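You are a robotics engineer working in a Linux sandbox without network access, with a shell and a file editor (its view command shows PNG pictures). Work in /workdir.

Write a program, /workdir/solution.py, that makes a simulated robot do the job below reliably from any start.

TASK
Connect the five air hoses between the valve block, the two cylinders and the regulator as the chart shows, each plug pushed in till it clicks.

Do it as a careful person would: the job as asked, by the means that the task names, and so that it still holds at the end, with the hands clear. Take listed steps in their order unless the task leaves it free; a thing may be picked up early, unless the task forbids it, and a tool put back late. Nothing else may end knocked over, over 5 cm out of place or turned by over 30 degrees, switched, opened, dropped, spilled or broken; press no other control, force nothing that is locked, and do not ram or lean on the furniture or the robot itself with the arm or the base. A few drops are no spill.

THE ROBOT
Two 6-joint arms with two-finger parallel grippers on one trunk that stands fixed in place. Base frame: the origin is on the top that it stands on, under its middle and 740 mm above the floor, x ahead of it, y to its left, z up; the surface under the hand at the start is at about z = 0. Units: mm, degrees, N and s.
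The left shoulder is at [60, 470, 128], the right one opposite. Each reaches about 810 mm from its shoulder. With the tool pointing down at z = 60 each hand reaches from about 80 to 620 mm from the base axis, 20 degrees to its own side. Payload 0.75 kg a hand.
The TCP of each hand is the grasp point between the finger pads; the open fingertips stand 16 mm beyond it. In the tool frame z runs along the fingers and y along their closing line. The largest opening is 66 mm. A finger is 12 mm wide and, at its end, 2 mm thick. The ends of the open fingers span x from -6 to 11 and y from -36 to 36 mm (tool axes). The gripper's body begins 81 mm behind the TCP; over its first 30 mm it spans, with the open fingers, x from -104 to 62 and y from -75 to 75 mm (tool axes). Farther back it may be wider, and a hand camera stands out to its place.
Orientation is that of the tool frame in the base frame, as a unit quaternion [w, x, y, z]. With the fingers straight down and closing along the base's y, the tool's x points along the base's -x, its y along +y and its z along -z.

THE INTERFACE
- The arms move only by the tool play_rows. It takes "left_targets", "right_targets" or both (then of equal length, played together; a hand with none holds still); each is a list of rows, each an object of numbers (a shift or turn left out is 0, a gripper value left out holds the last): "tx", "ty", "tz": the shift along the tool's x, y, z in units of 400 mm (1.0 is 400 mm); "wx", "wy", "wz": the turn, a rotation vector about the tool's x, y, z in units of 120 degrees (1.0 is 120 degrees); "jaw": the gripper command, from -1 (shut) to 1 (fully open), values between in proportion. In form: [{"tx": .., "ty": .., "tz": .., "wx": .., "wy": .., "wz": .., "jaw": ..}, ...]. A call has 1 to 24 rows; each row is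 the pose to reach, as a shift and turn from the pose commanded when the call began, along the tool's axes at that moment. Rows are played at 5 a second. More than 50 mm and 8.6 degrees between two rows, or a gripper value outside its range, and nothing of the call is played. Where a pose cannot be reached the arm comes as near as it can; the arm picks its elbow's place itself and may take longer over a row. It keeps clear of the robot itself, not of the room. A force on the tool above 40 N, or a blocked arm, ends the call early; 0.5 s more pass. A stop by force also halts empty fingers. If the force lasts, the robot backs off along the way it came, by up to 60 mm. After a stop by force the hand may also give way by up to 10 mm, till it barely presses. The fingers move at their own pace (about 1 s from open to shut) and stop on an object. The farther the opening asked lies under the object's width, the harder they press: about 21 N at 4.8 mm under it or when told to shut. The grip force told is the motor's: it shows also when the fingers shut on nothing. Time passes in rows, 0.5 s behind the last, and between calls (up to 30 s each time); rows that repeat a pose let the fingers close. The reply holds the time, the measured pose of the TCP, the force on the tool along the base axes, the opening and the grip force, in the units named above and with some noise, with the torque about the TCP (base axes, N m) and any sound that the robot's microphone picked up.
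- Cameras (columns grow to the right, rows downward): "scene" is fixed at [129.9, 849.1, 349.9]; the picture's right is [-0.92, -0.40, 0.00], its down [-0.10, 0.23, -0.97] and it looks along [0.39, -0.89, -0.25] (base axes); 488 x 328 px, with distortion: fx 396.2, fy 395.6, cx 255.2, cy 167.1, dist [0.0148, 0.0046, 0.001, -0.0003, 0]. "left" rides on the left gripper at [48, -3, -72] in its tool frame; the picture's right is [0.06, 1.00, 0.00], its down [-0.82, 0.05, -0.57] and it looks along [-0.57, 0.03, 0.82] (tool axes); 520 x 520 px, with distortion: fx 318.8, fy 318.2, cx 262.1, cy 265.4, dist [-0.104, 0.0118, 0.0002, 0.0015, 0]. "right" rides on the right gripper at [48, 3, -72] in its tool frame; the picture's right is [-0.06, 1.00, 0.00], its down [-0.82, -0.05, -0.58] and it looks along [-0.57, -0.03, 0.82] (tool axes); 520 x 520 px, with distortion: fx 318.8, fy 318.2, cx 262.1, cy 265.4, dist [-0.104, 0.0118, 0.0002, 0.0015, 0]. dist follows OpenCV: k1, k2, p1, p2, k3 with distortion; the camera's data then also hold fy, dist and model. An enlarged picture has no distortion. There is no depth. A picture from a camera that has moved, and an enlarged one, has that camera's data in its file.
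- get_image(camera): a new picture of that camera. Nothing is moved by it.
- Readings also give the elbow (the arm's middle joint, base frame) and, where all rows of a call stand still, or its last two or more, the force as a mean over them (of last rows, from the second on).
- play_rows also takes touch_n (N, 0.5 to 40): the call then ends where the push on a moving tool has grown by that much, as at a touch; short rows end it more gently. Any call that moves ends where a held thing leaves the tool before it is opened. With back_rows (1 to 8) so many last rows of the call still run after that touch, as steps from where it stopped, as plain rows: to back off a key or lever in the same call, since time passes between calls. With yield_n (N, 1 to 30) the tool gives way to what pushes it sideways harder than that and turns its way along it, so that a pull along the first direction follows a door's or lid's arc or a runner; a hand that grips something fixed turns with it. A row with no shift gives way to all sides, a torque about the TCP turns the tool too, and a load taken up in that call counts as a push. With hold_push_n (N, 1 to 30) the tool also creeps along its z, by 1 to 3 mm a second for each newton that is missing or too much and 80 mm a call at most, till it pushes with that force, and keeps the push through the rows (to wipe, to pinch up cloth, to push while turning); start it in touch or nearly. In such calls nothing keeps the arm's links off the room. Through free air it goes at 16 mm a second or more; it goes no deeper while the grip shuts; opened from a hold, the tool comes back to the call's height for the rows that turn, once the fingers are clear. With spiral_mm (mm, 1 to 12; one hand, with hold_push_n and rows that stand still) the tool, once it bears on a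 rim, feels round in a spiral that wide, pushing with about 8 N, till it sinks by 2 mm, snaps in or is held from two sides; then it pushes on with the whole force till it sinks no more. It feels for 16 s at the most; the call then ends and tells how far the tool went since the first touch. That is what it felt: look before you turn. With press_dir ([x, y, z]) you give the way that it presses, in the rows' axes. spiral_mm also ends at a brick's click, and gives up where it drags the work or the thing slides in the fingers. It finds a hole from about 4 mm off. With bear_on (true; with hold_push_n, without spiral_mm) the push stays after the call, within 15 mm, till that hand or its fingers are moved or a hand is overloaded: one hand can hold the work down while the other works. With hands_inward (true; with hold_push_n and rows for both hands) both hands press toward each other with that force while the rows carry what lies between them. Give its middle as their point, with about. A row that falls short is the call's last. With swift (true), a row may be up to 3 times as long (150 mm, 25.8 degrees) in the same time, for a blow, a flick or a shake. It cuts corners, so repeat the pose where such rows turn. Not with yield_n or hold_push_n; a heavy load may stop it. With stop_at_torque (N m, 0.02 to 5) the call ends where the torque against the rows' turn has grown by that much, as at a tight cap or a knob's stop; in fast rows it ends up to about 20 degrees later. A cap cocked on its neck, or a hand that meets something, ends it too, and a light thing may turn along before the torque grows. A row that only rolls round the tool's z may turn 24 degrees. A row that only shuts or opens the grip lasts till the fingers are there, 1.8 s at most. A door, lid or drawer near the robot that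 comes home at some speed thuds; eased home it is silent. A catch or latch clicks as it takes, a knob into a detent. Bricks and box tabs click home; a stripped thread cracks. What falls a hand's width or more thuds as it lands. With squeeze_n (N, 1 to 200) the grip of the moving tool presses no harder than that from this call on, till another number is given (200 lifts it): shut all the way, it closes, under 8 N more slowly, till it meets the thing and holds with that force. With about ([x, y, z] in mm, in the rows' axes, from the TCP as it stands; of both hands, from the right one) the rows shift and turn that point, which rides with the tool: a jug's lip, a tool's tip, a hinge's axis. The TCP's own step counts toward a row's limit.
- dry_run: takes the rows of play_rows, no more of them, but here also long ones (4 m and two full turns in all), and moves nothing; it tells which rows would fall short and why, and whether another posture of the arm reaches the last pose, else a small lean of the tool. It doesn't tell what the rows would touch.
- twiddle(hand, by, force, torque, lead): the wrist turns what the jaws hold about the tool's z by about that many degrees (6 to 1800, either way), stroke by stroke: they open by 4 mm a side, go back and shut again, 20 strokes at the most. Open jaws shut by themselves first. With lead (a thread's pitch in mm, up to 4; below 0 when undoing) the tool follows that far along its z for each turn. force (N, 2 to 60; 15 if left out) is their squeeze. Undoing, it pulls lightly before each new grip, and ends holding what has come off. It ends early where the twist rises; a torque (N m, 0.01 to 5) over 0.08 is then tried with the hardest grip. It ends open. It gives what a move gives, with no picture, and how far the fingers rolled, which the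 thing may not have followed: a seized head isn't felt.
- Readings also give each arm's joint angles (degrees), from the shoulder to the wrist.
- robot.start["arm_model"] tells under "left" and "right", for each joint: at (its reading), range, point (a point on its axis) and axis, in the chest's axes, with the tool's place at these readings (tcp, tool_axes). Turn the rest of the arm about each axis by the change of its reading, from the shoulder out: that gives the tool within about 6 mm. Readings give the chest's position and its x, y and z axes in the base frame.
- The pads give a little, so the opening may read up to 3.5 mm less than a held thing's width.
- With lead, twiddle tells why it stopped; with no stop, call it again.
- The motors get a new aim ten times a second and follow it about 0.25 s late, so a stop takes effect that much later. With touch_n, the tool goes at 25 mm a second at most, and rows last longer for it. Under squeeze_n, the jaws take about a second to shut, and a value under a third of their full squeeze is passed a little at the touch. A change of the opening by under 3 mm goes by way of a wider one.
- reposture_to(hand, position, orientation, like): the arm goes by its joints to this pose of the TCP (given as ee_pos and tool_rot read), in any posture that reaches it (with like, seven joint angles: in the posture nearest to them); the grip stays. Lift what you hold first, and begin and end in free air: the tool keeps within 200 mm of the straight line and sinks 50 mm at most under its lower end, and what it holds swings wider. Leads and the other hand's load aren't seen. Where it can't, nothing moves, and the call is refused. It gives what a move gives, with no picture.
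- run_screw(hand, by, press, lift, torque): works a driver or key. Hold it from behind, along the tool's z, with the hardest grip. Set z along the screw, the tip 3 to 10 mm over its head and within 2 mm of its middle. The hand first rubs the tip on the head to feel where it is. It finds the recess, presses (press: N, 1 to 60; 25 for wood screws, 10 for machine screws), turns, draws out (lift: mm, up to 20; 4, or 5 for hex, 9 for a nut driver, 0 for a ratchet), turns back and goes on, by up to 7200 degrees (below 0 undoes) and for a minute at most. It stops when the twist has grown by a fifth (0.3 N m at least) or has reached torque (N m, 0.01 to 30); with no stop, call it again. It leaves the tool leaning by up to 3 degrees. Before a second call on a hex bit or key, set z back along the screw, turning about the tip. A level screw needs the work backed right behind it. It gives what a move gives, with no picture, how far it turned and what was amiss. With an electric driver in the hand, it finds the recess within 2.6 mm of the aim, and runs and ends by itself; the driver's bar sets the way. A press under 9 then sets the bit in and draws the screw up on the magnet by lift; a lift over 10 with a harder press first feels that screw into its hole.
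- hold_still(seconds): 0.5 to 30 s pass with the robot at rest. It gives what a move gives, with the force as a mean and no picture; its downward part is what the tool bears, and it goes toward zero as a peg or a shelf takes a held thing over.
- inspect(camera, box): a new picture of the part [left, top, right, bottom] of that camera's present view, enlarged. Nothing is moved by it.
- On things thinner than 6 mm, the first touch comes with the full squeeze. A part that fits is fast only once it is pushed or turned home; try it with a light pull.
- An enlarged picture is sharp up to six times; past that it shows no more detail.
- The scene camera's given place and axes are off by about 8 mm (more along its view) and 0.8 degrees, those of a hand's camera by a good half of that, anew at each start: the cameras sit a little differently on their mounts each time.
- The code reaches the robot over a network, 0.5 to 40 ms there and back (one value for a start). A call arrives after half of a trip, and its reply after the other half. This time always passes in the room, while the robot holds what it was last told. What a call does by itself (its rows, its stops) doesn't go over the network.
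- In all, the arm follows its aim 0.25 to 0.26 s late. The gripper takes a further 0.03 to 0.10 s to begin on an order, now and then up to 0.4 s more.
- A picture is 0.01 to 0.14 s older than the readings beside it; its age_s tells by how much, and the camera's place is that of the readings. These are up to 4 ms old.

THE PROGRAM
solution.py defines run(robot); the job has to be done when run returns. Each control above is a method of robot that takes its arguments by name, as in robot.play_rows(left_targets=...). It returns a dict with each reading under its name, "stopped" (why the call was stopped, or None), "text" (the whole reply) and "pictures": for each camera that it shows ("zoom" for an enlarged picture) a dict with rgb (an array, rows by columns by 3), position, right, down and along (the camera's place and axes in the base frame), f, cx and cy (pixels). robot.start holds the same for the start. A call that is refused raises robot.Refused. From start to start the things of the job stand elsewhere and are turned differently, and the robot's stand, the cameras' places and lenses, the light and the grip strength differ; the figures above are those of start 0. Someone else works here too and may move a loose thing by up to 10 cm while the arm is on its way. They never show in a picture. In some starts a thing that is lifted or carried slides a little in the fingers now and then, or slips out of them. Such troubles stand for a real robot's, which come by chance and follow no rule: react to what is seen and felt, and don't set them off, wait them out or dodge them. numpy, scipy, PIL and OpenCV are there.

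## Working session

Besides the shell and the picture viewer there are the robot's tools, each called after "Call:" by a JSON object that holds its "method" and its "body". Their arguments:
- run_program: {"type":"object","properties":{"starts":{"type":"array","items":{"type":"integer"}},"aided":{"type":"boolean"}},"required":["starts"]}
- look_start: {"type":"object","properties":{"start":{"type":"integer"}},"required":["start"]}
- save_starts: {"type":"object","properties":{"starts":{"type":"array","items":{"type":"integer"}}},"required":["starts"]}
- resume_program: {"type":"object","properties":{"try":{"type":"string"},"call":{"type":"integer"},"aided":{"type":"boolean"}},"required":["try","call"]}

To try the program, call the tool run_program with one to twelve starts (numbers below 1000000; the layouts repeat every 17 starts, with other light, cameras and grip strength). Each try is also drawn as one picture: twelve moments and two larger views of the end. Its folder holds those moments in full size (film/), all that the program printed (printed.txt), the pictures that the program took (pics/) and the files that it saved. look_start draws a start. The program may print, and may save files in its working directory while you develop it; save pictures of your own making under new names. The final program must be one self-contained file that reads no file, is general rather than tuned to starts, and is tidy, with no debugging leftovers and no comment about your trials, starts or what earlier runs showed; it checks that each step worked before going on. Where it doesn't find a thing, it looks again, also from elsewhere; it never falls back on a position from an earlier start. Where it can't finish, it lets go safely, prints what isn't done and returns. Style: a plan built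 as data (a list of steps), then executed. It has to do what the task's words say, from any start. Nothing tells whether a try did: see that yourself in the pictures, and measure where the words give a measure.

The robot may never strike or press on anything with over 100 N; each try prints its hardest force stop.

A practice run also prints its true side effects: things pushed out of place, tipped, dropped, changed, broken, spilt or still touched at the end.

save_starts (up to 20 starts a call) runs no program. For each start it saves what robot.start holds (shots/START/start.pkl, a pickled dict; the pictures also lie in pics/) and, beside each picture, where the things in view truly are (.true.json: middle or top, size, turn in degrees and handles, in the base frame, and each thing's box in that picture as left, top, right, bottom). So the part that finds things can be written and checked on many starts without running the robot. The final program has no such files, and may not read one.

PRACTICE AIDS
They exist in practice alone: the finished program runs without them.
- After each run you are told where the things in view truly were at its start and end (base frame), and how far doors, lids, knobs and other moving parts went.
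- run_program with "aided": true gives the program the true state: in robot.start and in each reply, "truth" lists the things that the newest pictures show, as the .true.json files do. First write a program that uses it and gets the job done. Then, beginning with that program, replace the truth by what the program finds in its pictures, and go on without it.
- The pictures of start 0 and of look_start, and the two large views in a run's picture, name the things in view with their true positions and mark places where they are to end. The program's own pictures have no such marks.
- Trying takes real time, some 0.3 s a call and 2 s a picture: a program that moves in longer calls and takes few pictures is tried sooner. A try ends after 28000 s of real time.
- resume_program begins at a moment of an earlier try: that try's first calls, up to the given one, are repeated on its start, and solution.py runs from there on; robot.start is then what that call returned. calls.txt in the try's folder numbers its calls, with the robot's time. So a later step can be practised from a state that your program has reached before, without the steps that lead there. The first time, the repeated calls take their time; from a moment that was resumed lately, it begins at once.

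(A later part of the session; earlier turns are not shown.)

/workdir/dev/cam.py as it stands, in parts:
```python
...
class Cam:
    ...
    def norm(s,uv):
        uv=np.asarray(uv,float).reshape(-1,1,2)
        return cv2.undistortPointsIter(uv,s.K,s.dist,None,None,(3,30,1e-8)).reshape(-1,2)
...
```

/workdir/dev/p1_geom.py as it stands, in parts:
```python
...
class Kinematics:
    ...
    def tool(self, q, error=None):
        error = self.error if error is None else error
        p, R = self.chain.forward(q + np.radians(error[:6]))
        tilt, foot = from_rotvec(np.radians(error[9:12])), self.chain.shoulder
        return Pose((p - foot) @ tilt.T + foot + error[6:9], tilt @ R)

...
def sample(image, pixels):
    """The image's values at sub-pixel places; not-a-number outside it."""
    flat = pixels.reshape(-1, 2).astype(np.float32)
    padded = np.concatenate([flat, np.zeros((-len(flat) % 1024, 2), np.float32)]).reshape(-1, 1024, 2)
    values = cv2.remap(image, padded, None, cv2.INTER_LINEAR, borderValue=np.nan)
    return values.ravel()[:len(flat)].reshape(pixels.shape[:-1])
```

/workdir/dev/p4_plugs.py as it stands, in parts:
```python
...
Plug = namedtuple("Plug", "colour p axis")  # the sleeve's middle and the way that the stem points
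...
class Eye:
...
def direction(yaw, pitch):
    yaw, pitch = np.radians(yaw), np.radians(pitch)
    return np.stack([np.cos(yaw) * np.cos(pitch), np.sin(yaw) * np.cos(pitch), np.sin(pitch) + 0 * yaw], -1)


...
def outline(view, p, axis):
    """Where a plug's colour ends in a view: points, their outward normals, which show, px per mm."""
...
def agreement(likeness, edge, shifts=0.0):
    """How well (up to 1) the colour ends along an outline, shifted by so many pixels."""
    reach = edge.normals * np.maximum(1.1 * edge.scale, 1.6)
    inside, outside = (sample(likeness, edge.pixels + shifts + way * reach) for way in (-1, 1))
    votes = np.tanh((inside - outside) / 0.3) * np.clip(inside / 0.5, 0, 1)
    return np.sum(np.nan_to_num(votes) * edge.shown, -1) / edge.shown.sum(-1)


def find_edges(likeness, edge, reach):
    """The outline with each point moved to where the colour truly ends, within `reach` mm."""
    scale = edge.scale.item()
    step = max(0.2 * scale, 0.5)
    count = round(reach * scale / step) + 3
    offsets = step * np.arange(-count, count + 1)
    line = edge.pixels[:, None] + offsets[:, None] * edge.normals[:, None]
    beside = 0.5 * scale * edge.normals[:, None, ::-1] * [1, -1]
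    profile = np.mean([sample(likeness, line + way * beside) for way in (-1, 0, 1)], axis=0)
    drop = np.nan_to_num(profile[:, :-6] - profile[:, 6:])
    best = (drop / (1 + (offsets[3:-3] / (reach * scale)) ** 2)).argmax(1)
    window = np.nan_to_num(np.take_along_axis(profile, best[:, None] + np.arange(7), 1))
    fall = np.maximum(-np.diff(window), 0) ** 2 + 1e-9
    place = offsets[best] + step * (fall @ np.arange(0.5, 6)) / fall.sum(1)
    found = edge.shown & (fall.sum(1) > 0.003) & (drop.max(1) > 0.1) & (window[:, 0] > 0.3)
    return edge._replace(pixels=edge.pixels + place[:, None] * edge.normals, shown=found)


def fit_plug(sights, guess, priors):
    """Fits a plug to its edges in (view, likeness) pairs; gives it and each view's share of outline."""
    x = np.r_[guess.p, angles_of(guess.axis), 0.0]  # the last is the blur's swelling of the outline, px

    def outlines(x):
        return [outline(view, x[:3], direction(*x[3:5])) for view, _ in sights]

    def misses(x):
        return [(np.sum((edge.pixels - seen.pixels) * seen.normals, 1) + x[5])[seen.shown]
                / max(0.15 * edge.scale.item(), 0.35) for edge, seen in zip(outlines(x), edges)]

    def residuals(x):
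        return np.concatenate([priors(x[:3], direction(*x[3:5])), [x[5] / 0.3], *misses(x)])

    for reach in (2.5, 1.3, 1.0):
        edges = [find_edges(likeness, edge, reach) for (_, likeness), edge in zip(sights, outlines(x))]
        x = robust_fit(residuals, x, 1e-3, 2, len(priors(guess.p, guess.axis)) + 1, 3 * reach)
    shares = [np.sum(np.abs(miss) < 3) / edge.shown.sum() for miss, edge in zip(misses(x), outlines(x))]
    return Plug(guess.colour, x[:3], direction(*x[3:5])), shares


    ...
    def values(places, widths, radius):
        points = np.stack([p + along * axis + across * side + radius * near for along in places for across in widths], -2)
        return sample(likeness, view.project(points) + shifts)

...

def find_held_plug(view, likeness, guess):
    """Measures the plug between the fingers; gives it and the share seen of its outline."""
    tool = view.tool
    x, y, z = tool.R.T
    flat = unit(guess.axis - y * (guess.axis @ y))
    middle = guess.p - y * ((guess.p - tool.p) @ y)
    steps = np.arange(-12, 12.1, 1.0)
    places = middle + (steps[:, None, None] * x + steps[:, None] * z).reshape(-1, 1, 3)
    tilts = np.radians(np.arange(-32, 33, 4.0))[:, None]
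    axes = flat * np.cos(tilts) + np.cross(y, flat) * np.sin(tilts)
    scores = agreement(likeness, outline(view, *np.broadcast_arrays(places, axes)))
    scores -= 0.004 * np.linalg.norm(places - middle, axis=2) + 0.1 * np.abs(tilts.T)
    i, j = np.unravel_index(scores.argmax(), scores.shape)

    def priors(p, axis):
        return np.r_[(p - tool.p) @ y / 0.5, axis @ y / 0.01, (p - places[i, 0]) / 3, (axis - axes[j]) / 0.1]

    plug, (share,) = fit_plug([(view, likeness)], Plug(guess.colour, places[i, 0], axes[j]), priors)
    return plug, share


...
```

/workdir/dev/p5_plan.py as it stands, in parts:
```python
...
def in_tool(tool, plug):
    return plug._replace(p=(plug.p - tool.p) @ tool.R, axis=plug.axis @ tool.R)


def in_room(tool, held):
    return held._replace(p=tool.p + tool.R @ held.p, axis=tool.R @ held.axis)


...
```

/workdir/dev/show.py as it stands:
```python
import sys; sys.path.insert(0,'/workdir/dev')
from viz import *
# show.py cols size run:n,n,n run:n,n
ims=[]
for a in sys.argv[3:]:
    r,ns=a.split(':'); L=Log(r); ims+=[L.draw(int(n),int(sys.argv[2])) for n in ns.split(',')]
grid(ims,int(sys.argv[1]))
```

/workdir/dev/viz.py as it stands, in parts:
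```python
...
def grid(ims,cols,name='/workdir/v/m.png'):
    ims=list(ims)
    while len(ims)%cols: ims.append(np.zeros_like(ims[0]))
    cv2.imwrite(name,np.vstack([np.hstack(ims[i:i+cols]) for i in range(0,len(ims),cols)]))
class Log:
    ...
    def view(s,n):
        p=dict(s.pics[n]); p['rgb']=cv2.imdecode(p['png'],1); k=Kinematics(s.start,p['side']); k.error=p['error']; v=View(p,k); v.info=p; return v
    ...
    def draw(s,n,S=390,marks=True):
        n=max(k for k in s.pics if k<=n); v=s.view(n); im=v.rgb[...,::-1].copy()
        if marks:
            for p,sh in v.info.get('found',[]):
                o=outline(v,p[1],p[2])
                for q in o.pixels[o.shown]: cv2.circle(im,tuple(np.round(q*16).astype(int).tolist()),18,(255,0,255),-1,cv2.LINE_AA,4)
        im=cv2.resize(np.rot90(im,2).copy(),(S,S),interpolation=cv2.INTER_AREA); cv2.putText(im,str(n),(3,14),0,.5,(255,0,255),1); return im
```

Call:
{"method": "run_program", "body": {"starts": [1], "aided": true}}

```text
start 1: the program ran to its end; ended at 1836 s after 1552 calls; force stops 0; side effects: none; picture: runs/012_start1/film.png
truly, at the start (base frame, mm): red air hose middle [342.0, 340.0, 4.0]; red hose plug middle [477.0, 341.0, 9.0], turned -108.0 degrees; red hose plug middle [451.0, 261.0, 9.0], turned -108.0 degrees; yellow air hose middle [268.0, 95.0, 4.0]; yellow hose plug middle [391.0, 148.0, 9.0], turned -85.0 degrees; yellow hose plug middle [398.0, 64.0, 9.0], turned -85.0 degrees; green air hose middle [229.0, -208.0, 4.0]; green hose plug middle [311.0, -102.0, 9.0], turned -56.0 degrees; green hose plug middle [358.0, -171.0, 9.0], turned -56.0 degrees; black air hose middle [325.0, -43.0, 4.0]; black hose plug middle [451.0, -13.0, 9.0], turned -90.0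 degrees; black hose plug middle [452.0, -97.0, 9.0], turned -90.0 degrees; blue air hose middle [314.0, -314.0, 4.0]; blue hose plug middle [446.0, -287.0, 9.0], turned -97.0 degrees; blue hose plug middle [436.0, -370.0, 9.0], turned -97.0 degrees; hose chart middle [710.0, 34.0, 197.0], turned -89.0 degrees
truly, at the end (base frame, mm): red air hose middle [378.0, 207.0, 27.0]; red hose plug middle [496.0, 315.0, 45.0], turned -89.0 degrees; red hose plug middle [495.0, 95.0, 45.0], turned -91.0 degrees; yellow air hose middle [371.0, 180.0, 25.0]; yellow hose plug middle [496.0, 225.0, 45.0], turned -90.0 degrees; yellow hose plug middle [496.0, 145.0, 45.0], turned -90.0 degrees; green air hose middle [395.0, -113.0, 32.0]; green hose plug middle [496.0, 44.0, 45.0], turned -87.0 degrees; green hose plug middle [496.0, -269.0, 45.0], turned -92.0 degrees; black air hose middle [374.0, -79.0, 23.0]; black hose plug middle [496.0, -5.0, 44.0], turned -89.0 degrees; black hose plug middle [496.0, -170.0, 45.0], turned -90.0 degrees; blue air hose middle [357.0, -330.0, 16.0]; blue hose plug middle [468.0, -272.0, 9.0], turned -86.0 degrees; blue hose plug middle [496.0, -355.0, 45.0], turned -90.0 degrees
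501] view right blue [464.8, -273.2, 8.4] [4.1, -0.0] 0.44
  [1503] view right blue [464.9, -273.0, 8.5] [4.7, 0.1] 0.73
 choose blue [464.9, -273.0, 8.5] [4.7, 0.1] -> IN true [468.0, -272.0, 9.0] 4 tilt 90
  [1505] view right 
Setback with the blue hose: the blue plug is not where it was seen
  [1507] view right blue [464.9, -272.7, 8.4] [4.2, -0.0] 0.44
  [1509] view right 
  [1511] view right blue [465.1, -272.8, 8.6] [4.6, 0.1] 0.73
 choose blue [465.1, -272.8, 8.6] [4.6, 0.1] -> IN true [468.0, -272.0, 9.0] 4 tilt 90
  [1513] view right 
Setback with the blue hose: the blue plug is not where it was seen
  [1515] view right blue [464.9, -273.1, 8.4] [4.2, -0.0] 0.43
  [1517] view right blue [465.0, -272.8, 8.5] [4.6, 0.1] 0.73
 choose blue [465.0, -272.8, 8.5] [4.6, 0.1] -> IN true [468.0, -272.0, 9.0] 4 tilt 90
  [1519] view right 
Setback with the blue hose: the blue plug is not where it was seen
  [1521] view right blue [464.9, -273.1, 8.4] [4.1, -0.0] 0.44
  [1523] view right blue [465.0, -272.8, 8.6] [4.6, 0.1] 0.73
 choose blue [465.0, -272.8, 8.6] [4.6, 0.1] -> IN true [468.0, -272.0, 9.0] 4 tilt 90
  [1525] view right 
Setback with the blue hose: the blue plug is not where it was seen
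  [1527] view right blue [464.9, -273.3, 8.4] [4.1, -0.0] 0.41
  [1529] view right 
  [1531] view right blue [465.2, -273.0, 8.5] [4.6, 0.1] 0.73
 choose blue [465.2, -273.0, 8.5] [4.6, 0.1] -> IN true [468.0, -272.0, 9.0] 4 tilt 90
  [1533] view right 
Setback with the blue hose: the blue plug is not where it was seen
  [1535] view right blue [465.0, -273.0, 8.4] [4.2, -0.1] 0.44
  [1537] view right blue [466.6, -272.5, 8.5] [4.7, 0.1] 0.71
 choose blue [466.6, -272.5, 8.5] [4.7, 0.1] -> IN true [468.0, -272.0, 9.0] 4 tilt 90
  [1539] view right 
Setback with the blue hose: the blue plug is not where it was seen
  [1541] view right blue [464.8, -273.1, 8.4] [4.1, -0.0] 0.44
  [1543] view right blue [465.0, -272.6, 8.6] [4.6, 0.1] 0.73
 choose blue [465.0, -272.6, 8.6] [4.6, 0.1] -> IN true [468.0, -272.0, 9.0] 4 tilt 90
  [1545] view right 
Setback with the blue hose: the blue plug is not where it was seen
  [1547] view right blue [464.9, -273.3, 8.4] [4.0, -0.0] 0.44
  [1549] view right blue [464.9, -272.8, 8.5] [4.7, 0.1] 0.73
 choose blue [464.9, -272.8, 8.5] [4.7, 0.1] -> IN true [468.0, -272.0, 9.0] 4 tilt 90
  [1551] view right 
Setback with the blue hose: the blue plug is not where it was seen
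Not done: blue to IN.
calls 1552 pics 354 time 1836.4 cpu 237
```

```bash
cd /workdir; grep -n -E "grasp|Setback|clicked|heard|laid|seated|not home|enter|Trace" runs/012_start1/printed.txt | cut -c1-150 | head -90; grep crept runs/012_start1/printed.txt | cut -c1-190 | head -14
```

```text
7:  grasp right along -2.0 clutter [np.float32(0.0), np.float32(0.0), np.float32(0.0), np.float32(0.0), np.float32(0.0)] local [-58.0, -58.7, 8.1]
17:    [71] enter True depth 5.0 err [-0.1, 0.2, -0.6] [-0.3, -0.0, 0.1] F [-8.3, -8.5, 1.1] w 15.6
21:      [75] heard snap stopped None
24:The black plug clicked into port 4.
28:  grasp right along -2.0 clutter [np.float32(0.0), np.float32(0.0), np.float32(0.0), np.float32(0.0), np.float32(0.0)] local [-51.6, -149.7, 8.1]
36:Setback with the black hose: the black plug is not well held
37:  [107] laid down at black [426.0, -170.1, 10.5] [-0.3, -0.0]
41:  grasp right along -2.0 clutter [np.float32(0.0), np.float32(0.0), np.float32(0.0), np.float32(0.0), np.float32(0.0)] local [-53.7, -214.2, 8.1]
49:Setback with the black hose: the plug sits too askew in the fingers for port P1
50:  [132] laid down at black [425.9, -170.9, 10.5] [-0.5, -0.0]
54:  grasp right along -2.0 clutter [np.float32(0.0), np.float32(0.0), np.float32(0.0), np.float32(0.0), np.float32(0.01)] local [-56.9, -213.9, 8.1]
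66:    [165] enter False depth 1.5 err [-2.1, 1.2, -0.7] [-0.2, 0.1, -0.1] F [-4.3, -1.3, -5.7] w 15.8
67:Setback with the black hose: the plug sits too askew in the fingers for port P1
68:  [170] laid down at black [425.7, -170.8, 10.5] [-0.5, -0.0]
72:  grasp right along -2.0 clutter [np.float32(0.0), np.float32(0.0), np.float32(0.0), np.float32(0.0), np.float32(0.0)] local [-26.6, -200.7, 8.3]
83:    [201] enter True depth 4.2 err [-0.7, -0.1, -0.7] [-0.2, 0.4, 0.3] F [-4.9, -5.3, 0.7] w 15.6
92:    [218] enter True depth 4.4 err [-0.6, -1.0, -1.1] [0.1, 0.2, -0.5] F [-5.2, -5.2, 0.8] w 15.6
101:    [235] enter True depth 3.7 err [-1.2, -0.8, -1.8] [-0.2, 0.2, 0.0] F [-4.4, -4.6, 3.1] w 15.7
110:    [251] enter True depth 4.6 err [-0.2, 0.2, -1.0] [0.0, 0.5, 0.1] F [-4.9, -4.4, 2.3] w 15.7
118:Setback with the black hose: the plug sits too askew in the fingers for port P1
119:  [268] laid down at black [425.6, -171.3, 10.5] [-0.9, -0.0]
123:  grasp right along -2.0 clutter [np.float32(0.0), np.float32(0.0), np.float32(0.0), np.float32(0.0), np.float32(0.01)] local [-35.2, -216.5, 8.2]
134:    [298] enter True depth 7.4 err [1.9, -0.6, 1.9] [0.1, -0.3, -0.1] F [-4.6, -3.1, 0.3] w 15.8
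143:    [314] enter True depth 3.7 err [-1.2, -0.4, -1.7] [0.1, 0.3, -0.2] F [-4.8, -4.8, 2.1] w 15.8
152:    [332] enter True depth 4.0 err [-0.9, -0.6, -2.3] [-0.0, 0.1, -0.2] F [-5.1, -4.7, 2.0] w 15.8
161:    [349] enter True depth 4.3 err [-0.6, -0.8, -0.5] [-0.3, 0.1, -0.1] F [-5.0, -5.8, 2.4] w 15.8
170:    [365] enter True depth 4.1 err [-0.8, -0.2, -1.5] [0.3, 0.2, -0.0] F [-4.2, -4.7, 1.3] w 15.8
177:Setback with the black hose: the black plug is not well held
178:  [379] laid down at black [425.6, -170.7, 10.5] [-0.4, 0.0]
182:  grasp right along -2.0 clutter [np.float32(0.0), np.float32(0.0), np.float32(0.0), np.float32(0.0), np.float32(0.0)] local [-40.9, -204.5, 8.2]
192:    [408] enter True depth 3.7 err [-1.2, -1.2, -1.5] [0.1, 0.2, -0.1] F [-4.3, -5.4, 1.5] w 15.8
201:    [424] enter True depth 4.8 err [-0.1, -1.1, -1.4] [0.3, 0.2, -0.2] F [-5.1, -4.5, 2.1] w 15.8
208:Setback with the black hose: the plug sits too askew in the fingers for port P1
209:  [438] laid down at black [425.6, -170.5, 10.5] [0.2, 0.0]
213:  grasp right along -2.0 clutter [np.float32(0.0), np.float32(0.0), np.float32(0.0), np.float32(0.0), np.float32(0.0)] local [-40.7, -204.0, 8.3]
225:    [472] enter False depth -1.4 err [-2.1, 3.1, -2.9] [-0.1, 0.4, 0.1] F [2.6, 6.0, -7.3] w 15.8
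226:Setback with the black hose: the plug sits too askew in the fingers for port P1
227:  [477] laid down at black [425.6, -170.0, 10.5] [-0.2, -0.0]
231:  grasp right along -2.0 clutter [np.float32(0.0), np.float32(0.0), np.float32(0.0), np.float32(0.0), np.float32(0.0)] local [-28.8, -213.6, 8.2]
241:    [507] enter True depth 3.6 err [-1.3, 0.0, -0.8] [0.2, 0.1, -0.0] F [-5.7, -5.4, 2.2] w 15.8
251:    [527] enter True depth 4.5 err [-0.4, -0.7, -1.4] [-0.2, 0.3, -0.3] F [-4.4, -4.8, 2.6] w 15.8
261:    [544] enter True depth 7.8 err [2.4, -1.0, 1.9] [-0.1, -0.2, -0.2] F [-4.7, -4.9, 1.5] w 15.8
270:    [561] enter True depth 4.4 err [-0.5, -0.6, 0.1] [-0.1, 0.4, 0.0] F [-4.5, -5.3, 1.9] w 15.8
279:    [577] enter True depth 3.8 err [-1.2, -1.7, -1.5] [0.1, 0.3, -0.1] F [-5.0, -4.6, 1.6] w 15.8
288:    [593] enter True depth 3.7 err [-1.1, -0.5, -2.3] [-0.2, 0.4, -0.1] F [-4.2, -4.5, 2.2] w 15.8
294:Setback with the black hose: the plug does not click into port P1
295:  [604] laid down at black [425.6, -171.7, 10.5] [-0.5, -0.0]
300:  grasp right along -2.0 clutter [np.float32(0.0), np.float32(0.03), np.float32(0.08), np.float32(0.06), np.float32(0.03)] local [-151.1, -216.9, 
310:    [631] enter True depth 3.6 err [-1.2, 0.7, -0.5] [-0.1, 0.3, -0.2] F [2.9, 3.5, -5.0] w 15.8
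314:      [635] heard snap stopped None
317:The green plug clicked into port P2.
321:  grasp right along -33.0 clutter [np.float32(0.0), np.float32(0.0), np.float32(0.0), np.float32(0.0), np.float32(0.0)] local [-248.9, -99.9, 8.1]
327:  [660] laid down at green [306.3, -35.1, 10.5] [49.2, 0.0]
331:  grasp right along -2.0 clutter [np.float32(0.05), np.float32(0.06), np.float32(0.13), np.float32(0.05), np.float32(0.0)] local [-210.8, -74.1, 8
341:    [690] enter True depth 3.8 err [-1.5, 0.7, 0.8] [-0.3, -0.1, 0.1] F [-2.0, -0.5, 2.3] w 15.7
345:      [694] heard snap stopped None
348:The green plug clicked into port 3.
353:  grasp left along -2.0 clutter [np.float32(0.0), np.float32(0.0), np.float32(0.0), np.float32(0.0), np.float32(0.0)] local [-32.3, 296.9, 8.1]
362:    [730] enter True depth 3.5 err [-1.4, -0.1, -0.6] [-0.4, 0.2, 0.3] F [-6.7, 3.1, 0.8] w 15.5
365:      [733] heard snap stopped None
368:The red plug clicked into port F1.
372:  grasp left along -2.0 clutter [np.float32(0.0), np.float32(0.0), np.float32(0.0), np.float32(0.0), np.float32(0.0)] local [-40.5, 203.3, 8.3]
382:    [764] enter True depth 5.1 err [-0.4, -0.1, -0.2] [0.1, 0.1, -0.2] F [-5.7, 5.8, 1.8] w 15.4
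385:      [767] heard snap stopped None
388:The red plug clicked into port 2.
392:  grasp left along -2.0 clutter [np.float32(0.0), np.float32(0.0), np.float32(0.0), np.float32(0.0), np.float32(0.0)] local [-110.1, 19.4, 8.4]
401:    [799] enter True depth 3.6 err [-1.3, 0.1, -0.1] [-0.0, 0.2, 0.1] F [-8.9, 7.8, 1.5] w 15.7
404:      [802] heard snap stopped None
407:The yellow plug clicked into port 1.
412:  grasp left along -2.0 clutter [np.float32(0.0), np.float32(0.0), np.float32(0.0), np.float32(0.0), np.float32(0.0)] local [-56.8, 155.6, 8.4]
421:    [837] enter True depth 3.7 err [-1.2, 0.4, -0.3] [-0.2, 0.3, 0.0] F [-6.5, 5.1, 0.6] w 15.5
425:      [841] heard snap stopped None
428:The yellow plug clicked into port F2.
433:  grasp right along -2.0 clutter [np.float32(0.0), np.float32(0.0), np.float32(0.0), np.float32(0.0), np.float32(0.0)] local [-73.1, -414.7, 8.5]
443:    [878] enter True depth 4.0 err [0.3, 0.6, -0.6] [0.3, 0.2, -0.0] F [-0.9, -0.9, -2.4] w 15.7
446:      [881] heard snap stopped None
449:The blue plug clicked into port OUT.
453:Setback with the blue hose: the blue plug is not where it was seen
458:Setback with the blue hose: the blue plug is not where it was seen
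463:Setback with the blue hose: the blue plug is not where it was seen
468:Setback with the blue hose: the blue plug is not where it was seen
473:Setback with the blue hose: the blue plug is not where it was seen
478:Setback with the blue hose: the blue plug is not where it was seen
483:Setback with the blue hose: the blue plug is not where it was seen
488:Setback with the blue hose: the blue plug is not where it was seen
489:  [936] seated red depth 12.9 share 0.86 true [496.0, 315.0, 45.0] 1 tilt 90
490:  [938] seated yellow depth 13.8 share 0.80 true [496.0, 225.0, 45.0] 0 tilt 90
491:  [940] seated yellow depth 13.9 share 0.80 true [496.0, 145.0, 45.0] 0 tilt 90
492:  [942] seated red depth 12.9 share 0.84 true [495.0, 95.0, 45.0] -1 tilt 90
493:  [944] seated green depth 12.6 share 0.86 true [496.0, 44.0, 45.0] 2 tilt 91
    [57] crept [-0.3, -1.0, -2.2] [0.8, -0.9, -0.3] [0.5, 0.5, 1.1] [0.4, -0.2, -1.2] [-0.4, -0.7, -1.5] [-0.5, -0.4, -1.4] [-0.4, -0.2, -1.1]
    [69] crept [-0.8, 0.1, -2.1] [-0.1, -1.4, -1.7] [-0.4, -0.1, -1.0] [-0.5, 0.2, -0.2] [0.5, -1.7, -1.2] [-0.2, 0.5, 0.1]
    [94] crept [-0.1, -0.8, -0.6] [0.9, 1.2, -0.0] [0.8, -0.1, 1.1] [-0.4, -0.9, -0.7] [0.5, 0.1, -0.0]
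    [119] crept [-0.1, 0.7, 1.1] [0.3, 0.7, 0.7] [0.3, 0.4, 0.2] [1.1, -0.1, 0.3]
    [144] crept [0.2, 0.6, 0.9] [-0.0, 0.8, 0.4] [0.4, 0.2, 0.6] [0.4, -0.5, -0.6]
    [163] crept [-0.2, -0.4, 0.1] [-1.0, 0.6, -0.7] [-0.2, -0.7, -0.6] [0.1, 0.0, 0.1] [-0.1, -1.0, -0.1] [-0.4, 0.5, -1.1] [-0.1, 0.7, 0.2]
    [182] crept [-0.0, 0.1, -0.2] [-0.1, -0.8, 0.7] [-0.7, -0.5, -0.9] [-0.2, 0.8, 0.7]
    [200] crept [-0.1, -0.5, -1.2] [-0.2, 0.4, -0.5] [-0.8, 0.0, 0.3] [-0.7, -0.5, -0.5] [-0.1, 0.7, 0.6] [-0.1, -0.1, 0.4]
    [217] crept [-0.3, -0.5, -0.2] [-0.1, 0.2, -0.7] [-0.5, 0.7, -0.3] [-0.6, 0.5, 0.0] [-1.0, -1.1, -0.3] [-0.3, 0.4, -0.3]
    [234] crept [-0.4, -0.6, -0.4] [-0.8, 0.2, -0.5] [-0.9, 0.6, 0.1] [0.6, -0.5, -0.3] [-0.1, 1.1, 0.3] [0.8, 0.1, 0.6]
    [250] crept [-1.0, -0.0, -0.5] [-0.7, 0.8, 0.1] [-0.4, 0.4, -0.1] [0.4, -0.6, -0.3] [-0.3, 0.5, 0.2]
    [280] crept [0.7, 0.3, 0.3] [-0.3, 1.4, 0.6] [-0.2, 0.7, -0.4] [-0.0, 1.1, 0.0]
    [296] crept [0.1, 0.2, 0.6] [-0.6, -0.9, -0.3] [-0.7, 0.8, -0.5] [0.2, -0.5, -0.3] [0.3, 0.9, 0.6] [0.9, 1.5, 1.9] [0.1, 0.3, 0.1]
    [313] crept [-0.8, -0.9, -0.4] [-0.2, 0.4, -0.4] [-0.3, 0.6, 0.5] [0.0, -1.1, -1.0] [-0.1, 0.4, -0.0]
```

```bash
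cd /workdir; sed -n '25,37p;44,49p;60,67p;78,100p' runs/012_start1/printed.txt | grep -v crept| cut -c1-200; grep -n "clicked into port P1" runs/012_start1/printed.txt; python3 dev/show.py 4 350 012:102,125,154,168,190,192,207,209
```

```text
  [83] view right black [455.1, -105.3, 8.4] [-11.5, -0.2] 0.91
 choose black [455.1, -105.3, 8.4] [-11.5, -0.2] -> P1 true [457.0, -105.0, 9.0] -11 tilt 90
  [85] view right black [454.8, -105.6, 8.1] [-11.6, -0.4] 0.86
  grasp right along -2.0 clutter [np.float32(0.0), np.float32(0.0), np.float32(0.0), np.float32(0.0), np.float32(0.0)] local [-51.6, -149.7, 8.1]
  [87] view right black [455.0, -105.5, 8.5] [-11.0, 0.1] 1.00
  aimed black [454.5, -105.4, 8.9] [-11.4, -0.6] true [457.0, -105.0, 9.0] -11 tilt 90 pitch 30 q [52.9, 46.1, 73.1, -34.3, 51.4, 84.5]
  [94] before shut err [0.5, 0.1, -0.0] [-0.0, -0.0, -0.1] F [2.3, 3.1, -1.9] w 25.4 z 20.5
  [95] shut err [0.8, 1.3, 0.6] [0.2, -0.2, 0.2] F [4.7, 4.6, 0.6] w 15.8 22.9
  [100] held [10.5, 0.7, 18.6] 56.4 was [1.2, -0.2, 12.8] 30.6 share 0.36 room black [446.0, -170.1, 33.9] [-0.1, -26.2] true [455.0, -169.0, 43.0] 0 tilt 90
  [103] held [8.2, -0.4, 24.4] 67.0 was [10.5, 0.7, 18.6] 56.4 share 0.05 room black [458.2, -171.8, 44.0] [-0.7, -10.7] true [457.0, -170.0, 57.0] 4 tilt 116
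Setback with the black hose: the black plug is not well held
  [107] laid down at black [426.0, -170.1, 10.5] [-0.3, -0.0]
  [119] before shut err [1.1, -0.1, 0.3] [-0.0, 0.0, 0.4] F [-2.9, -3.3, 1.8] w 25.9 z 20.7
  [120] shut err [1.3, 0.3, 0.1] [0.2, -0.0, 0.5] F [-1.4, -1.6, 2.5] w 15.7 23.1
  [125] held [7.6, 0.7, 21.5] 54.3 was [1.9, -0.4, 12.7] 32.2 share 0.55 room black [450.6, -170.4, 33.4] [0.3, -22.5] true [454.0, -170.0, 44.0] 0 tilt 90
  [128] held [16.8, 0.2, 6.0] 60.3 was [7.6, 0.7, 21.5] 54.3 share 0.75 room black [434.9, -170.9, 47.2] [-0.5, -5.9] true [452.0, -170.0, 56.0] 2 tilt 113
Setback with the black hose: the plug sits too askew in the fingers for port P1
  [150] held [6.2, -0.6, 23.6] 54.8 was [1.0, 0.3, 12.2] 30.8 share 0.59 room black [452.6, -172.6, 32.5] [-2.0, -24.1] true [455.0, -171.0, 45.0] 0 tilt 91
  [153] held [8.9, -0.2, 19.1] 56.6 was [6.2, -0.6, 23.6] 54.8 share 0.68 room black [448.0, -170.8, 45.8] [0.6, -1.6] true [450.0, -169.0, 58.0] 5 tilt 115
  [156] held [14.2, 0.1, 9.1] 59.1 was [8.9, -0.2, 19.1] 56.6 share 0.70 room black [440.9, -172.3, 45.2] [0.1, -2.5] true [454.0, -171.0, 56.0] 5 tilt 116
  lined up P1 roll 0.0 elbow 105 bench [506.29  43.8   -0.16]
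    [165] press 5.0 depth 1.5 err [-2.1, 1.2, -0.7] [-0.2, 0.1, -0.1] F [-4.3, -1.3, -5.7] w 15.8
    [165] enter False depth 1.5 err [-2.1, 1.2, -0.7] [-0.2, 0.1, -0.1] F [-4.3, -1.3, -5.7] w 15.8
Setback with the black hose: the plug sits too askew in the fingers for port P1
  [188] held [6.6, -0.4, 24.7] 55.7 was [1.5, -0.7, 15.1] 30.0 share 0.50 room black [450.6, -171.7, 33.3] [-1.8, -26.1] true [454.0, -170.0, 47.0] 0 tilt 90
  [191] held [13.6, 0.7, 21.5] 68.7 was [6.6, -0.4, 24.7] 55.7 share 0.68 room black [446.4, -169.5, 41.8] [0.6, -13.1] true [450.0, -168.0, 58.0] 3 tilt 116
  [194] held [10.1, 0.1, 17.6] 56.9 was [13.6, 0.7, 21.5] 68.7 share 0.61 room black [450.5, -170.7, 50.8] [-0.5, 11.9] true [452.0, -169.0, 63.0] 3 tilt 129
  lined up P1 roll 0.0 elbow 109 bench [506.28  43.83  -0.17]
    [201] enter True depth 4.2 err [-0.7, -0.1, -0.7] [-0.2, 0.4, 0.3] F [-4.9, -5.3, 0.7] w 15.6
    [202] press 12.0 depth 12.2 err [5.9, -3.4, 4.8] [0.1, -0.5, -0.7] F [-4.6, -4.1, 2.1] w 15.6
    [203] press 17.0 depth 21.1 err [6.6, -4.8, 6.9] [-0.3, -1.1, -0.7] F [-9.3, -6.3, 2.1] w 15.6
    [204] press 22.0 depth 21.2 err [6.5, -4.5, 6.7] [-0.4, -1.1, -0.6] F [-8.1, -4.4, 3.0] w 15.6
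    [205] press 27.0 depth 21.1 err [6.5, -4.4, 6.8] [-0.3, -1.1, -0.7] F [-9.1, -5.1, 1.2] w 15.6
    [206] press 32.0 depth 21.2 err [6.5, -3.6, 7.1] [0.1, -1.3, -0.7] F [-9.4, -4.7, 1.7] w 15.6
  [211] held [10.3, 0.3, 17.1] 57.2 was [10.1, 0.1, 17.6] 56.9 share 0.59 room black [451.8, -170.4, 44.8] [0.1, -0.4] true [457.0, -169.0, 56.0] 3 tilt 117
  lined up P1 roll 0.0 elbow 105 bench [506.26  43.83  -0.17]
    [218] enter True depth 4.4 err [-0.6, -1.0, -1.1] [0.1, 0.2, -0.5] F [-5.2, -5.2, 0.8] w 15.6
    [219] press 12.0 depth 12.3 err [5.7, -2.7, 4.4] [-0.2, -0.7, -0.3] F [-4.2, -3.7, 2.3] w 15.6
    [220] press 17.0 depth 20.7 err [6.1, -4.5, 6.8] [-0.3, -0.9, -0.9] F [-8.5, -6.8, 2.6] w 15.7
    [221] press 22.0 depth 20.8 err [6.2, -4.3, 6.8] [-0.3, -0.9, -0.9] F [-8.6, -5.2, 0.9] w 15.7
    [222] press 27.0 depth 21.1 err [6.4, -3.7, 7.1] [-0.2, -1.1, -0.9] F [-10.5, -4.7, 2.5] w 15.7
    [223] press 32.0 depth 21.2 err [6.4, -3.3, 7.2] [-0.3, -1.5, -0.9] F [-13.1, -7.0, 3.1] w 15.7
  [228] held [10.0, 0.2, 17.7] 57.1 was [10.3, 0.3, 17.1] 57.2 share 0.64 room black [452.8, -170.6, 45.1] [-0.4, -0.0] true [457.0, -169.0, 57.0] 2 tilt 117
  lined up P1 roll 0.0 elbow 105 bench [506.23  43.82  -0.17]
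731:The black plug clicked into port P1.
```

View /workdir/v/m.png

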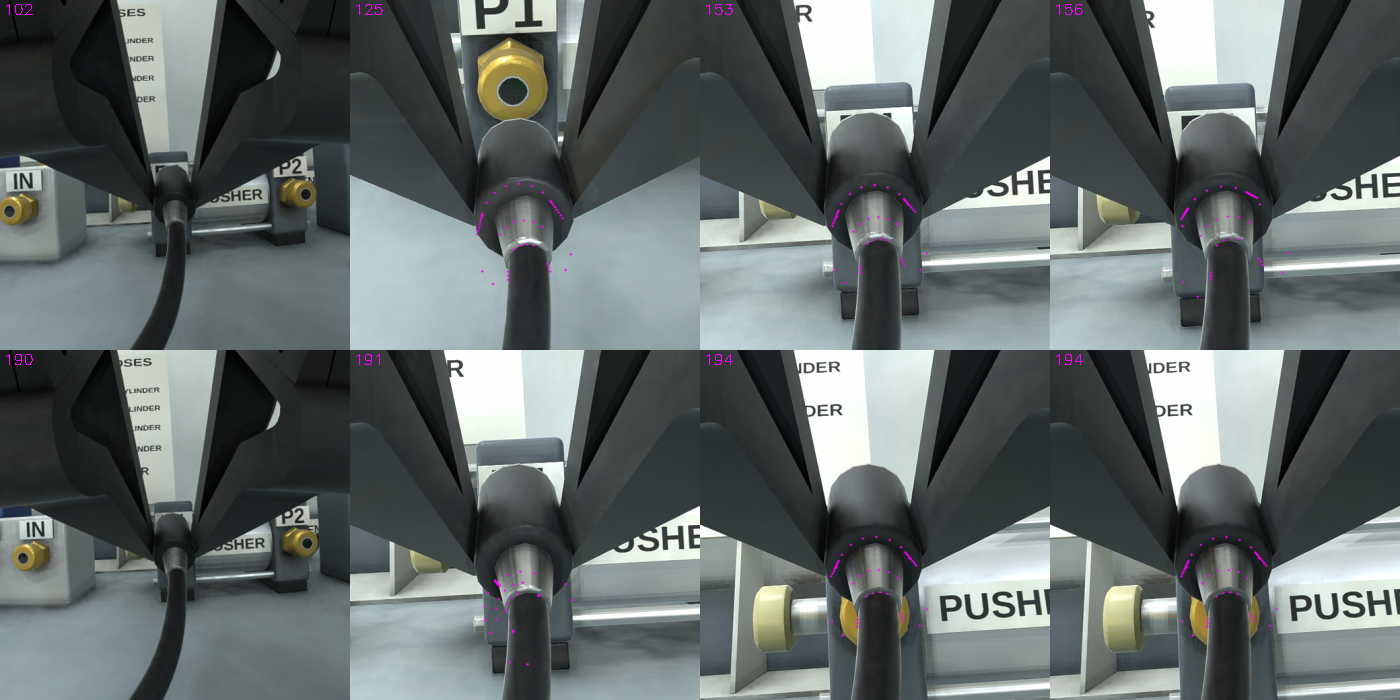

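```bash
cd /workdir/dev; cat > t2.py <<'E'
"""offline test of the in-hand fit"""
import sys; from viz import *; import lib
def cases(runs):
    for r in runs:
        L=Log(r)
        for n,p in sorted(L.pics.items()):
            if p.get('held') is not None and p['f']>500 and p.get('truth'):
                v=L.view(n); col=p['held'][0]; c=v.tool.p+v.tool.R@[1,0,12]
                T=[t for t in p['truth'] if t['name']==col+' hose plug']
                if not T: continue
                t=min(T,key=lambda t:np.linalg.norm(t['centre']-c))
                yield r,n,L,v,col,in_tool(v.tool,Plug(col,np.array(t['centre'],float),direction(t['yaw']+90.,t['tilt']-90.))),Plug(*p['held'])
def ang(h): return np.degrees(np.arctan2(h.axis[2],-h.axis[0]))
if __name__=='__main__':
    rng=np.random.default_rng(0); ims=[]; E={}
    for r,n,L,v,col,true,was in cases(sys.argv[1].split(',')):
        if len(sys.argv)>2 and col not in sys.argv[2]: continue
        a=np.radians(ang(true)+rng.uniform(-8,8)); g=Plug(col,true.p+rng.uniform(-4,4,3)*[1,0,1],np.array([-np.cos(a),0,np.sin(a)]))
        t=time.time(); p,s=find_held_plug(v,L.eye(v.info['side']),in_room(v.tool,g)); h=in_tool(v.tool,p)
        tr=in_room(v.tool,true); e=p.p+26*p.axis-tr.p-26*tr.axis
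        E.setdefault((r,col),[]).append(np.r_[e,ang(h)-ang(true),s,n])
        v.info['found']=[(tuple(p),s)]; L.pics[n]['found']=v.info['found']; ims.append(L.draw(n,230))
    for k,e in E.items():
        e=np.array(e); m=np.median(e[:,:5],0); bad=(np.abs(e[:,:3]-m[:3]).max(1)>2.2)
        print(k,len(e),'median',m,'sd',e[~bad,:4].std(0),'minshare',e[:,4].min().round(2),'bad',e[bad][:,[5,0,2,3,4]].round(1).tolist()[:8])
    grid(ims[:24],6)
E
python3 - <<'E'
s=open('/workdir/dev/p4_plugs.py').read()
a=s.index("def find_edges"); b=s.index("def fit_plug")
s=s[:a]+'''def alignment(image, edge):
    """How well (up to 1) the edges of a colour image, strong or faint, run along an outline."""
    blur = 0.25 * edge.scale.mean()
    down, right = np.gradient(cv2.GaussianBlur(image, (0, 0), blur), axis=(0, 1))
    doubled = np.sum((right + 1j * down) ** 2, axis=2)  # the same for both senses of an edge
    doubled /= np.abs(doubled) + (0.06 / blur) ** 2
    parts = [sample(cv2.GaussianBlur(part.astype(np.float32), (0, 0), blur), edge.pixels)
             for part in (doubled.real, doubled.imag)]
    votes = ((parts[0] - 1j * parts[1]) * (edge.normals @ [1, 1j]) ** 2).real
    return np.sum(np.nan_to_num(votes) * edge.shown, -1) / edge.shown.sum(-1)


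def find_edges(image, edge, reach):
    """The outline with each point moved, within `reach` mm, to where a likeness falls or a colour changes."""
    scale = edge.scale.item()
    step = max(0.2 * scale, 0.5)
    count = round(reach * scale / step) + 3
    offsets = step * np.arange(-count, count + 1)
    line = edge.pixels[:, None] + offsets[:, None] * edge.normals[:, None]
    beside = 0.5 * scale * edge.normals[:, None, ::-1] * [1, -1]
    profile = np.mean([sample(image, line + way * beside) for way in (-1, 0, 1)], axis=0)
    drop, fall = np.nan_to_num(profile[:, :-6] - profile[:, 6:]), np.nan_to_num(profile[:, :-1] - profile[:, 1:])
    if image.ndim == 3:
        drop, fall = np.linalg.norm(drop, axis=2), np.linalg.norm(fall, axis=2)
    best = (drop / (1 + (offsets[3:-3] / (reach * scale)) ** 2)).argmax(1)
    fall = np.maximum(np.take_along_axis(fall, best[:, None] + np.arange(6), 1), 0) ** 2 + 1e-9
    place = offsets[best] + step * (fall @ np.arange(0.5, 6)) / fall.sum(1)
    found = edge.shown & (fall.sum(1) > 0.003) & (drop.max(1) > 0.1)
    if image.ndim == 2:
        found &= profile[np.arange(len(best)), best] > 0.3
    return edge._replace(pixels=edge.pixels + place[:, None] * edge.normals, shown=found)


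'''+s[b:]
s=s.replace('def fit_plug(sights, guess, priors):','def fit_plug(sights, guess, priors, reaches=(2.5, 1.3, 1.0)):').replace("for reach in (2.5, 1.3, 1.0):","for reach in reaches:")
s=s.replace('''def find_held_plug(view, likeness, guess):''','''def find_held_plug(view, eye, guess):''')
s=s.replace('''    scores = agreement(likeness, outline(view, *np.broadcast_arrays(places, axes)))
    scores -= 0.004 * np.linalg.norm(places - middle, axis=2) + 0.1 * np.abs(tilts.T)
''','''    edge = outline(view, *np.broadcast_arrays(places, axes))
    likeness, colours = eye.likeness(view, guess.colour, open_fingers=False), np.log(view.rgb.astype(np.float32) + 25)
    scores = W1 * agreement(likeness, edge) + W2 * alignment(colours, edge)
    scores -= 0.006 * np.linalg.norm(places - middle, axis=2) + 0.2 * np.abs(tilts.T)
''')
s=s.replace('''    plug, (share,) = fit_plug([(view, likeness)], Plug(guess.colour, places[i, 0], axes[j]), priors)''','''    image = colours if guess.colour == "black" else likeness  # where black shines, it is not dark
    plug, (share,) = fit_plug([(view, image)], Plug(guess.colour, places[i, 0], axes[j]), priors, (1.2, 0.8, 0.6))''')
s+="W1,W2=0.3,1.0\n"
open('/workdir/dev/p4_plugs.py','w').write(s)
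s=open('/workdir/dev/p1_geom.py').read()
s=s.replace('''    values = cv2.remap(image, padded, None, cv2.INTER_LINEAR, borderValue=np.nan)
    return values.ravel()[:len(flat)].reshape(pixels.shape[:-1])''','''    values = cv2.remap(image, padded, None, cv2.INTER_LINEAR, borderValue=[np.nan] * 3)
    return values.reshape(padded.size // 2, -1)[:len(flat)].reshape(pixels.shape[:-1] + image.shape[2:])''')
open('/workdir/dev/p1_geom.py','w').write(s)
E
time python3 t2.py 012,009
```

```text
('012', 'black') 71 median [-3.08 -1.82 -0.36 -0.42  0.95] sd [0.5  0.52 0.54 0.49] minshare 0.77 bad [[397.0, 7.3, -1.8, -7.3, 0.8], [1119.0, 3.0, -0.9, -4.2, 0.8]]
('012', 'green') 2 median [-3.03 -0.83 -0.4  -0.15  0.81] sd [0.42 0.02 0.32 0.3 ] minshare 0.8 bad []
('012', 'red') 2 median [-1.66 -0.74 -0.2  -0.11  0.88] sd [0.16 0.25 0.   0.12] minshare 0.82 bad []
('012', 'yellow') 2 median [-2.28 -0.79  0.58 -0.23  0.88] sd [0.54 0.1  0.19 0.5 ] minshare 0.82 bad []
('012', 'blue') 1 median [-3.5  -0.82  0.11 -0.62  0.77] sd [0. 0. 0. 0.] minshare 0.77 bad []
('009', 'yellow') 2 median [-0.93 -0.58 -0.22 -0.05  0.89] sd [0.24 0.06 0.37 0.05] minshare 0.82 bad []
('009', 'red') 9 median [-1.34 -0.92 -0.08 -0.36  0.86] sd [0.46 0.27 0.32 0.34] minshare 0.84 bad []
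('009', 'black') 3 median [-1.63 -0.93 -0.47 -0.32  0.98] sd [0.22 0.15 0.22 0.09] minshare 0.93 bad []
real	0m47.511s
user	0m46.504s
sys	0m2.195s
```

View /workdir/v/m.png

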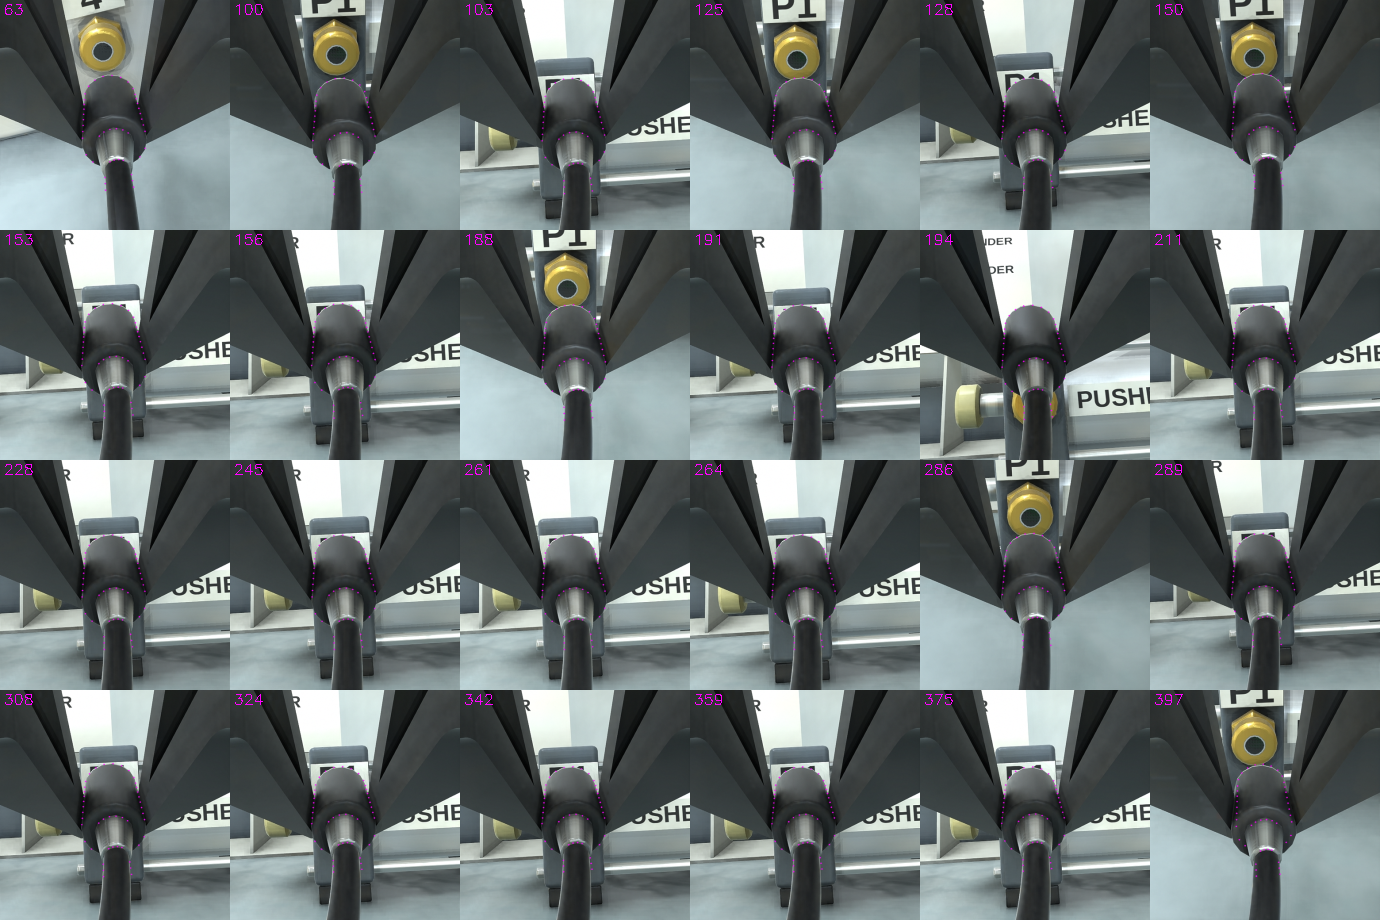

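```bash
cd /workdir; grep seated runs/012_start1/printed.txt | cut -c1-120 | head -20; python3 dev/show.py 3 460 012:1501,1503,1505
```

```text
  [936] seated red depth 12.9 share 0.86 true [496.0, 315.0, 45.0] 1 tilt 90
  [938] seated yellow depth 13.8 share 0.80 true [496.0, 225.0, 45.0] 0 tilt 90
  [940] seated yellow depth 13.9 share 0.80 true [496.0, 145.0, 45.0] 0 tilt 90
  [942] seated red depth 12.9 share 0.84 true [495.0, 95.0, 45.0] -1 tilt 90
  [944] seated green depth 12.6 share 0.86 true [496.0, 44.0, 45.0] 2 tilt 91
  [946] seated black depth 13.5 share 0.91 true [496.0, -5.0, 45.0] 1 tilt 91
  [949] seated green depth 13.1 share 0.86 true [496.0, -270.0, 45.0] -1 tilt 91
  [951] seated blue depth 13.4 share 0.91 true [496.0, -355.0, 45.0] 0 tilt 90
  [1476] seated red depth 13.1 share 0.86 true [496.0, 315.0, 45.0] 1 tilt 90
  [1478] seated yellow depth 14.1 share 0.75 true [496.0, 225.0, 45.0] 0 tilt 90
  [1480] seated yellow depth 13.9 share 0.77 true [496.0, 145.0, 45.0] 0 tilt 90
  [1482] seated red depth 13.1 share 0.84 true [495.0, 95.0, 45.0] -1 tilt 90
  [1484] seated green depth 12.9 share 0.91 true [496.0, 44.0, 45.0] 3 tilt 90
  [1486] seated black depth 13.4 share 0.91 true [496.0, -5.0, 44.0] 1 tilt 92
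  [1489] seated black depth 13.0 share 0.89 true [496.0, -170.0, 45.0] 0 tilt 90
  [1491] seated green depth 13.3 share 0.86 true [496.0, -269.0, 45.0] -2 tilt 90
  [1493] seated blue depth 13.5 share 0.91 true [496.0, -355.0, 45.0] 0 tilt 90
```

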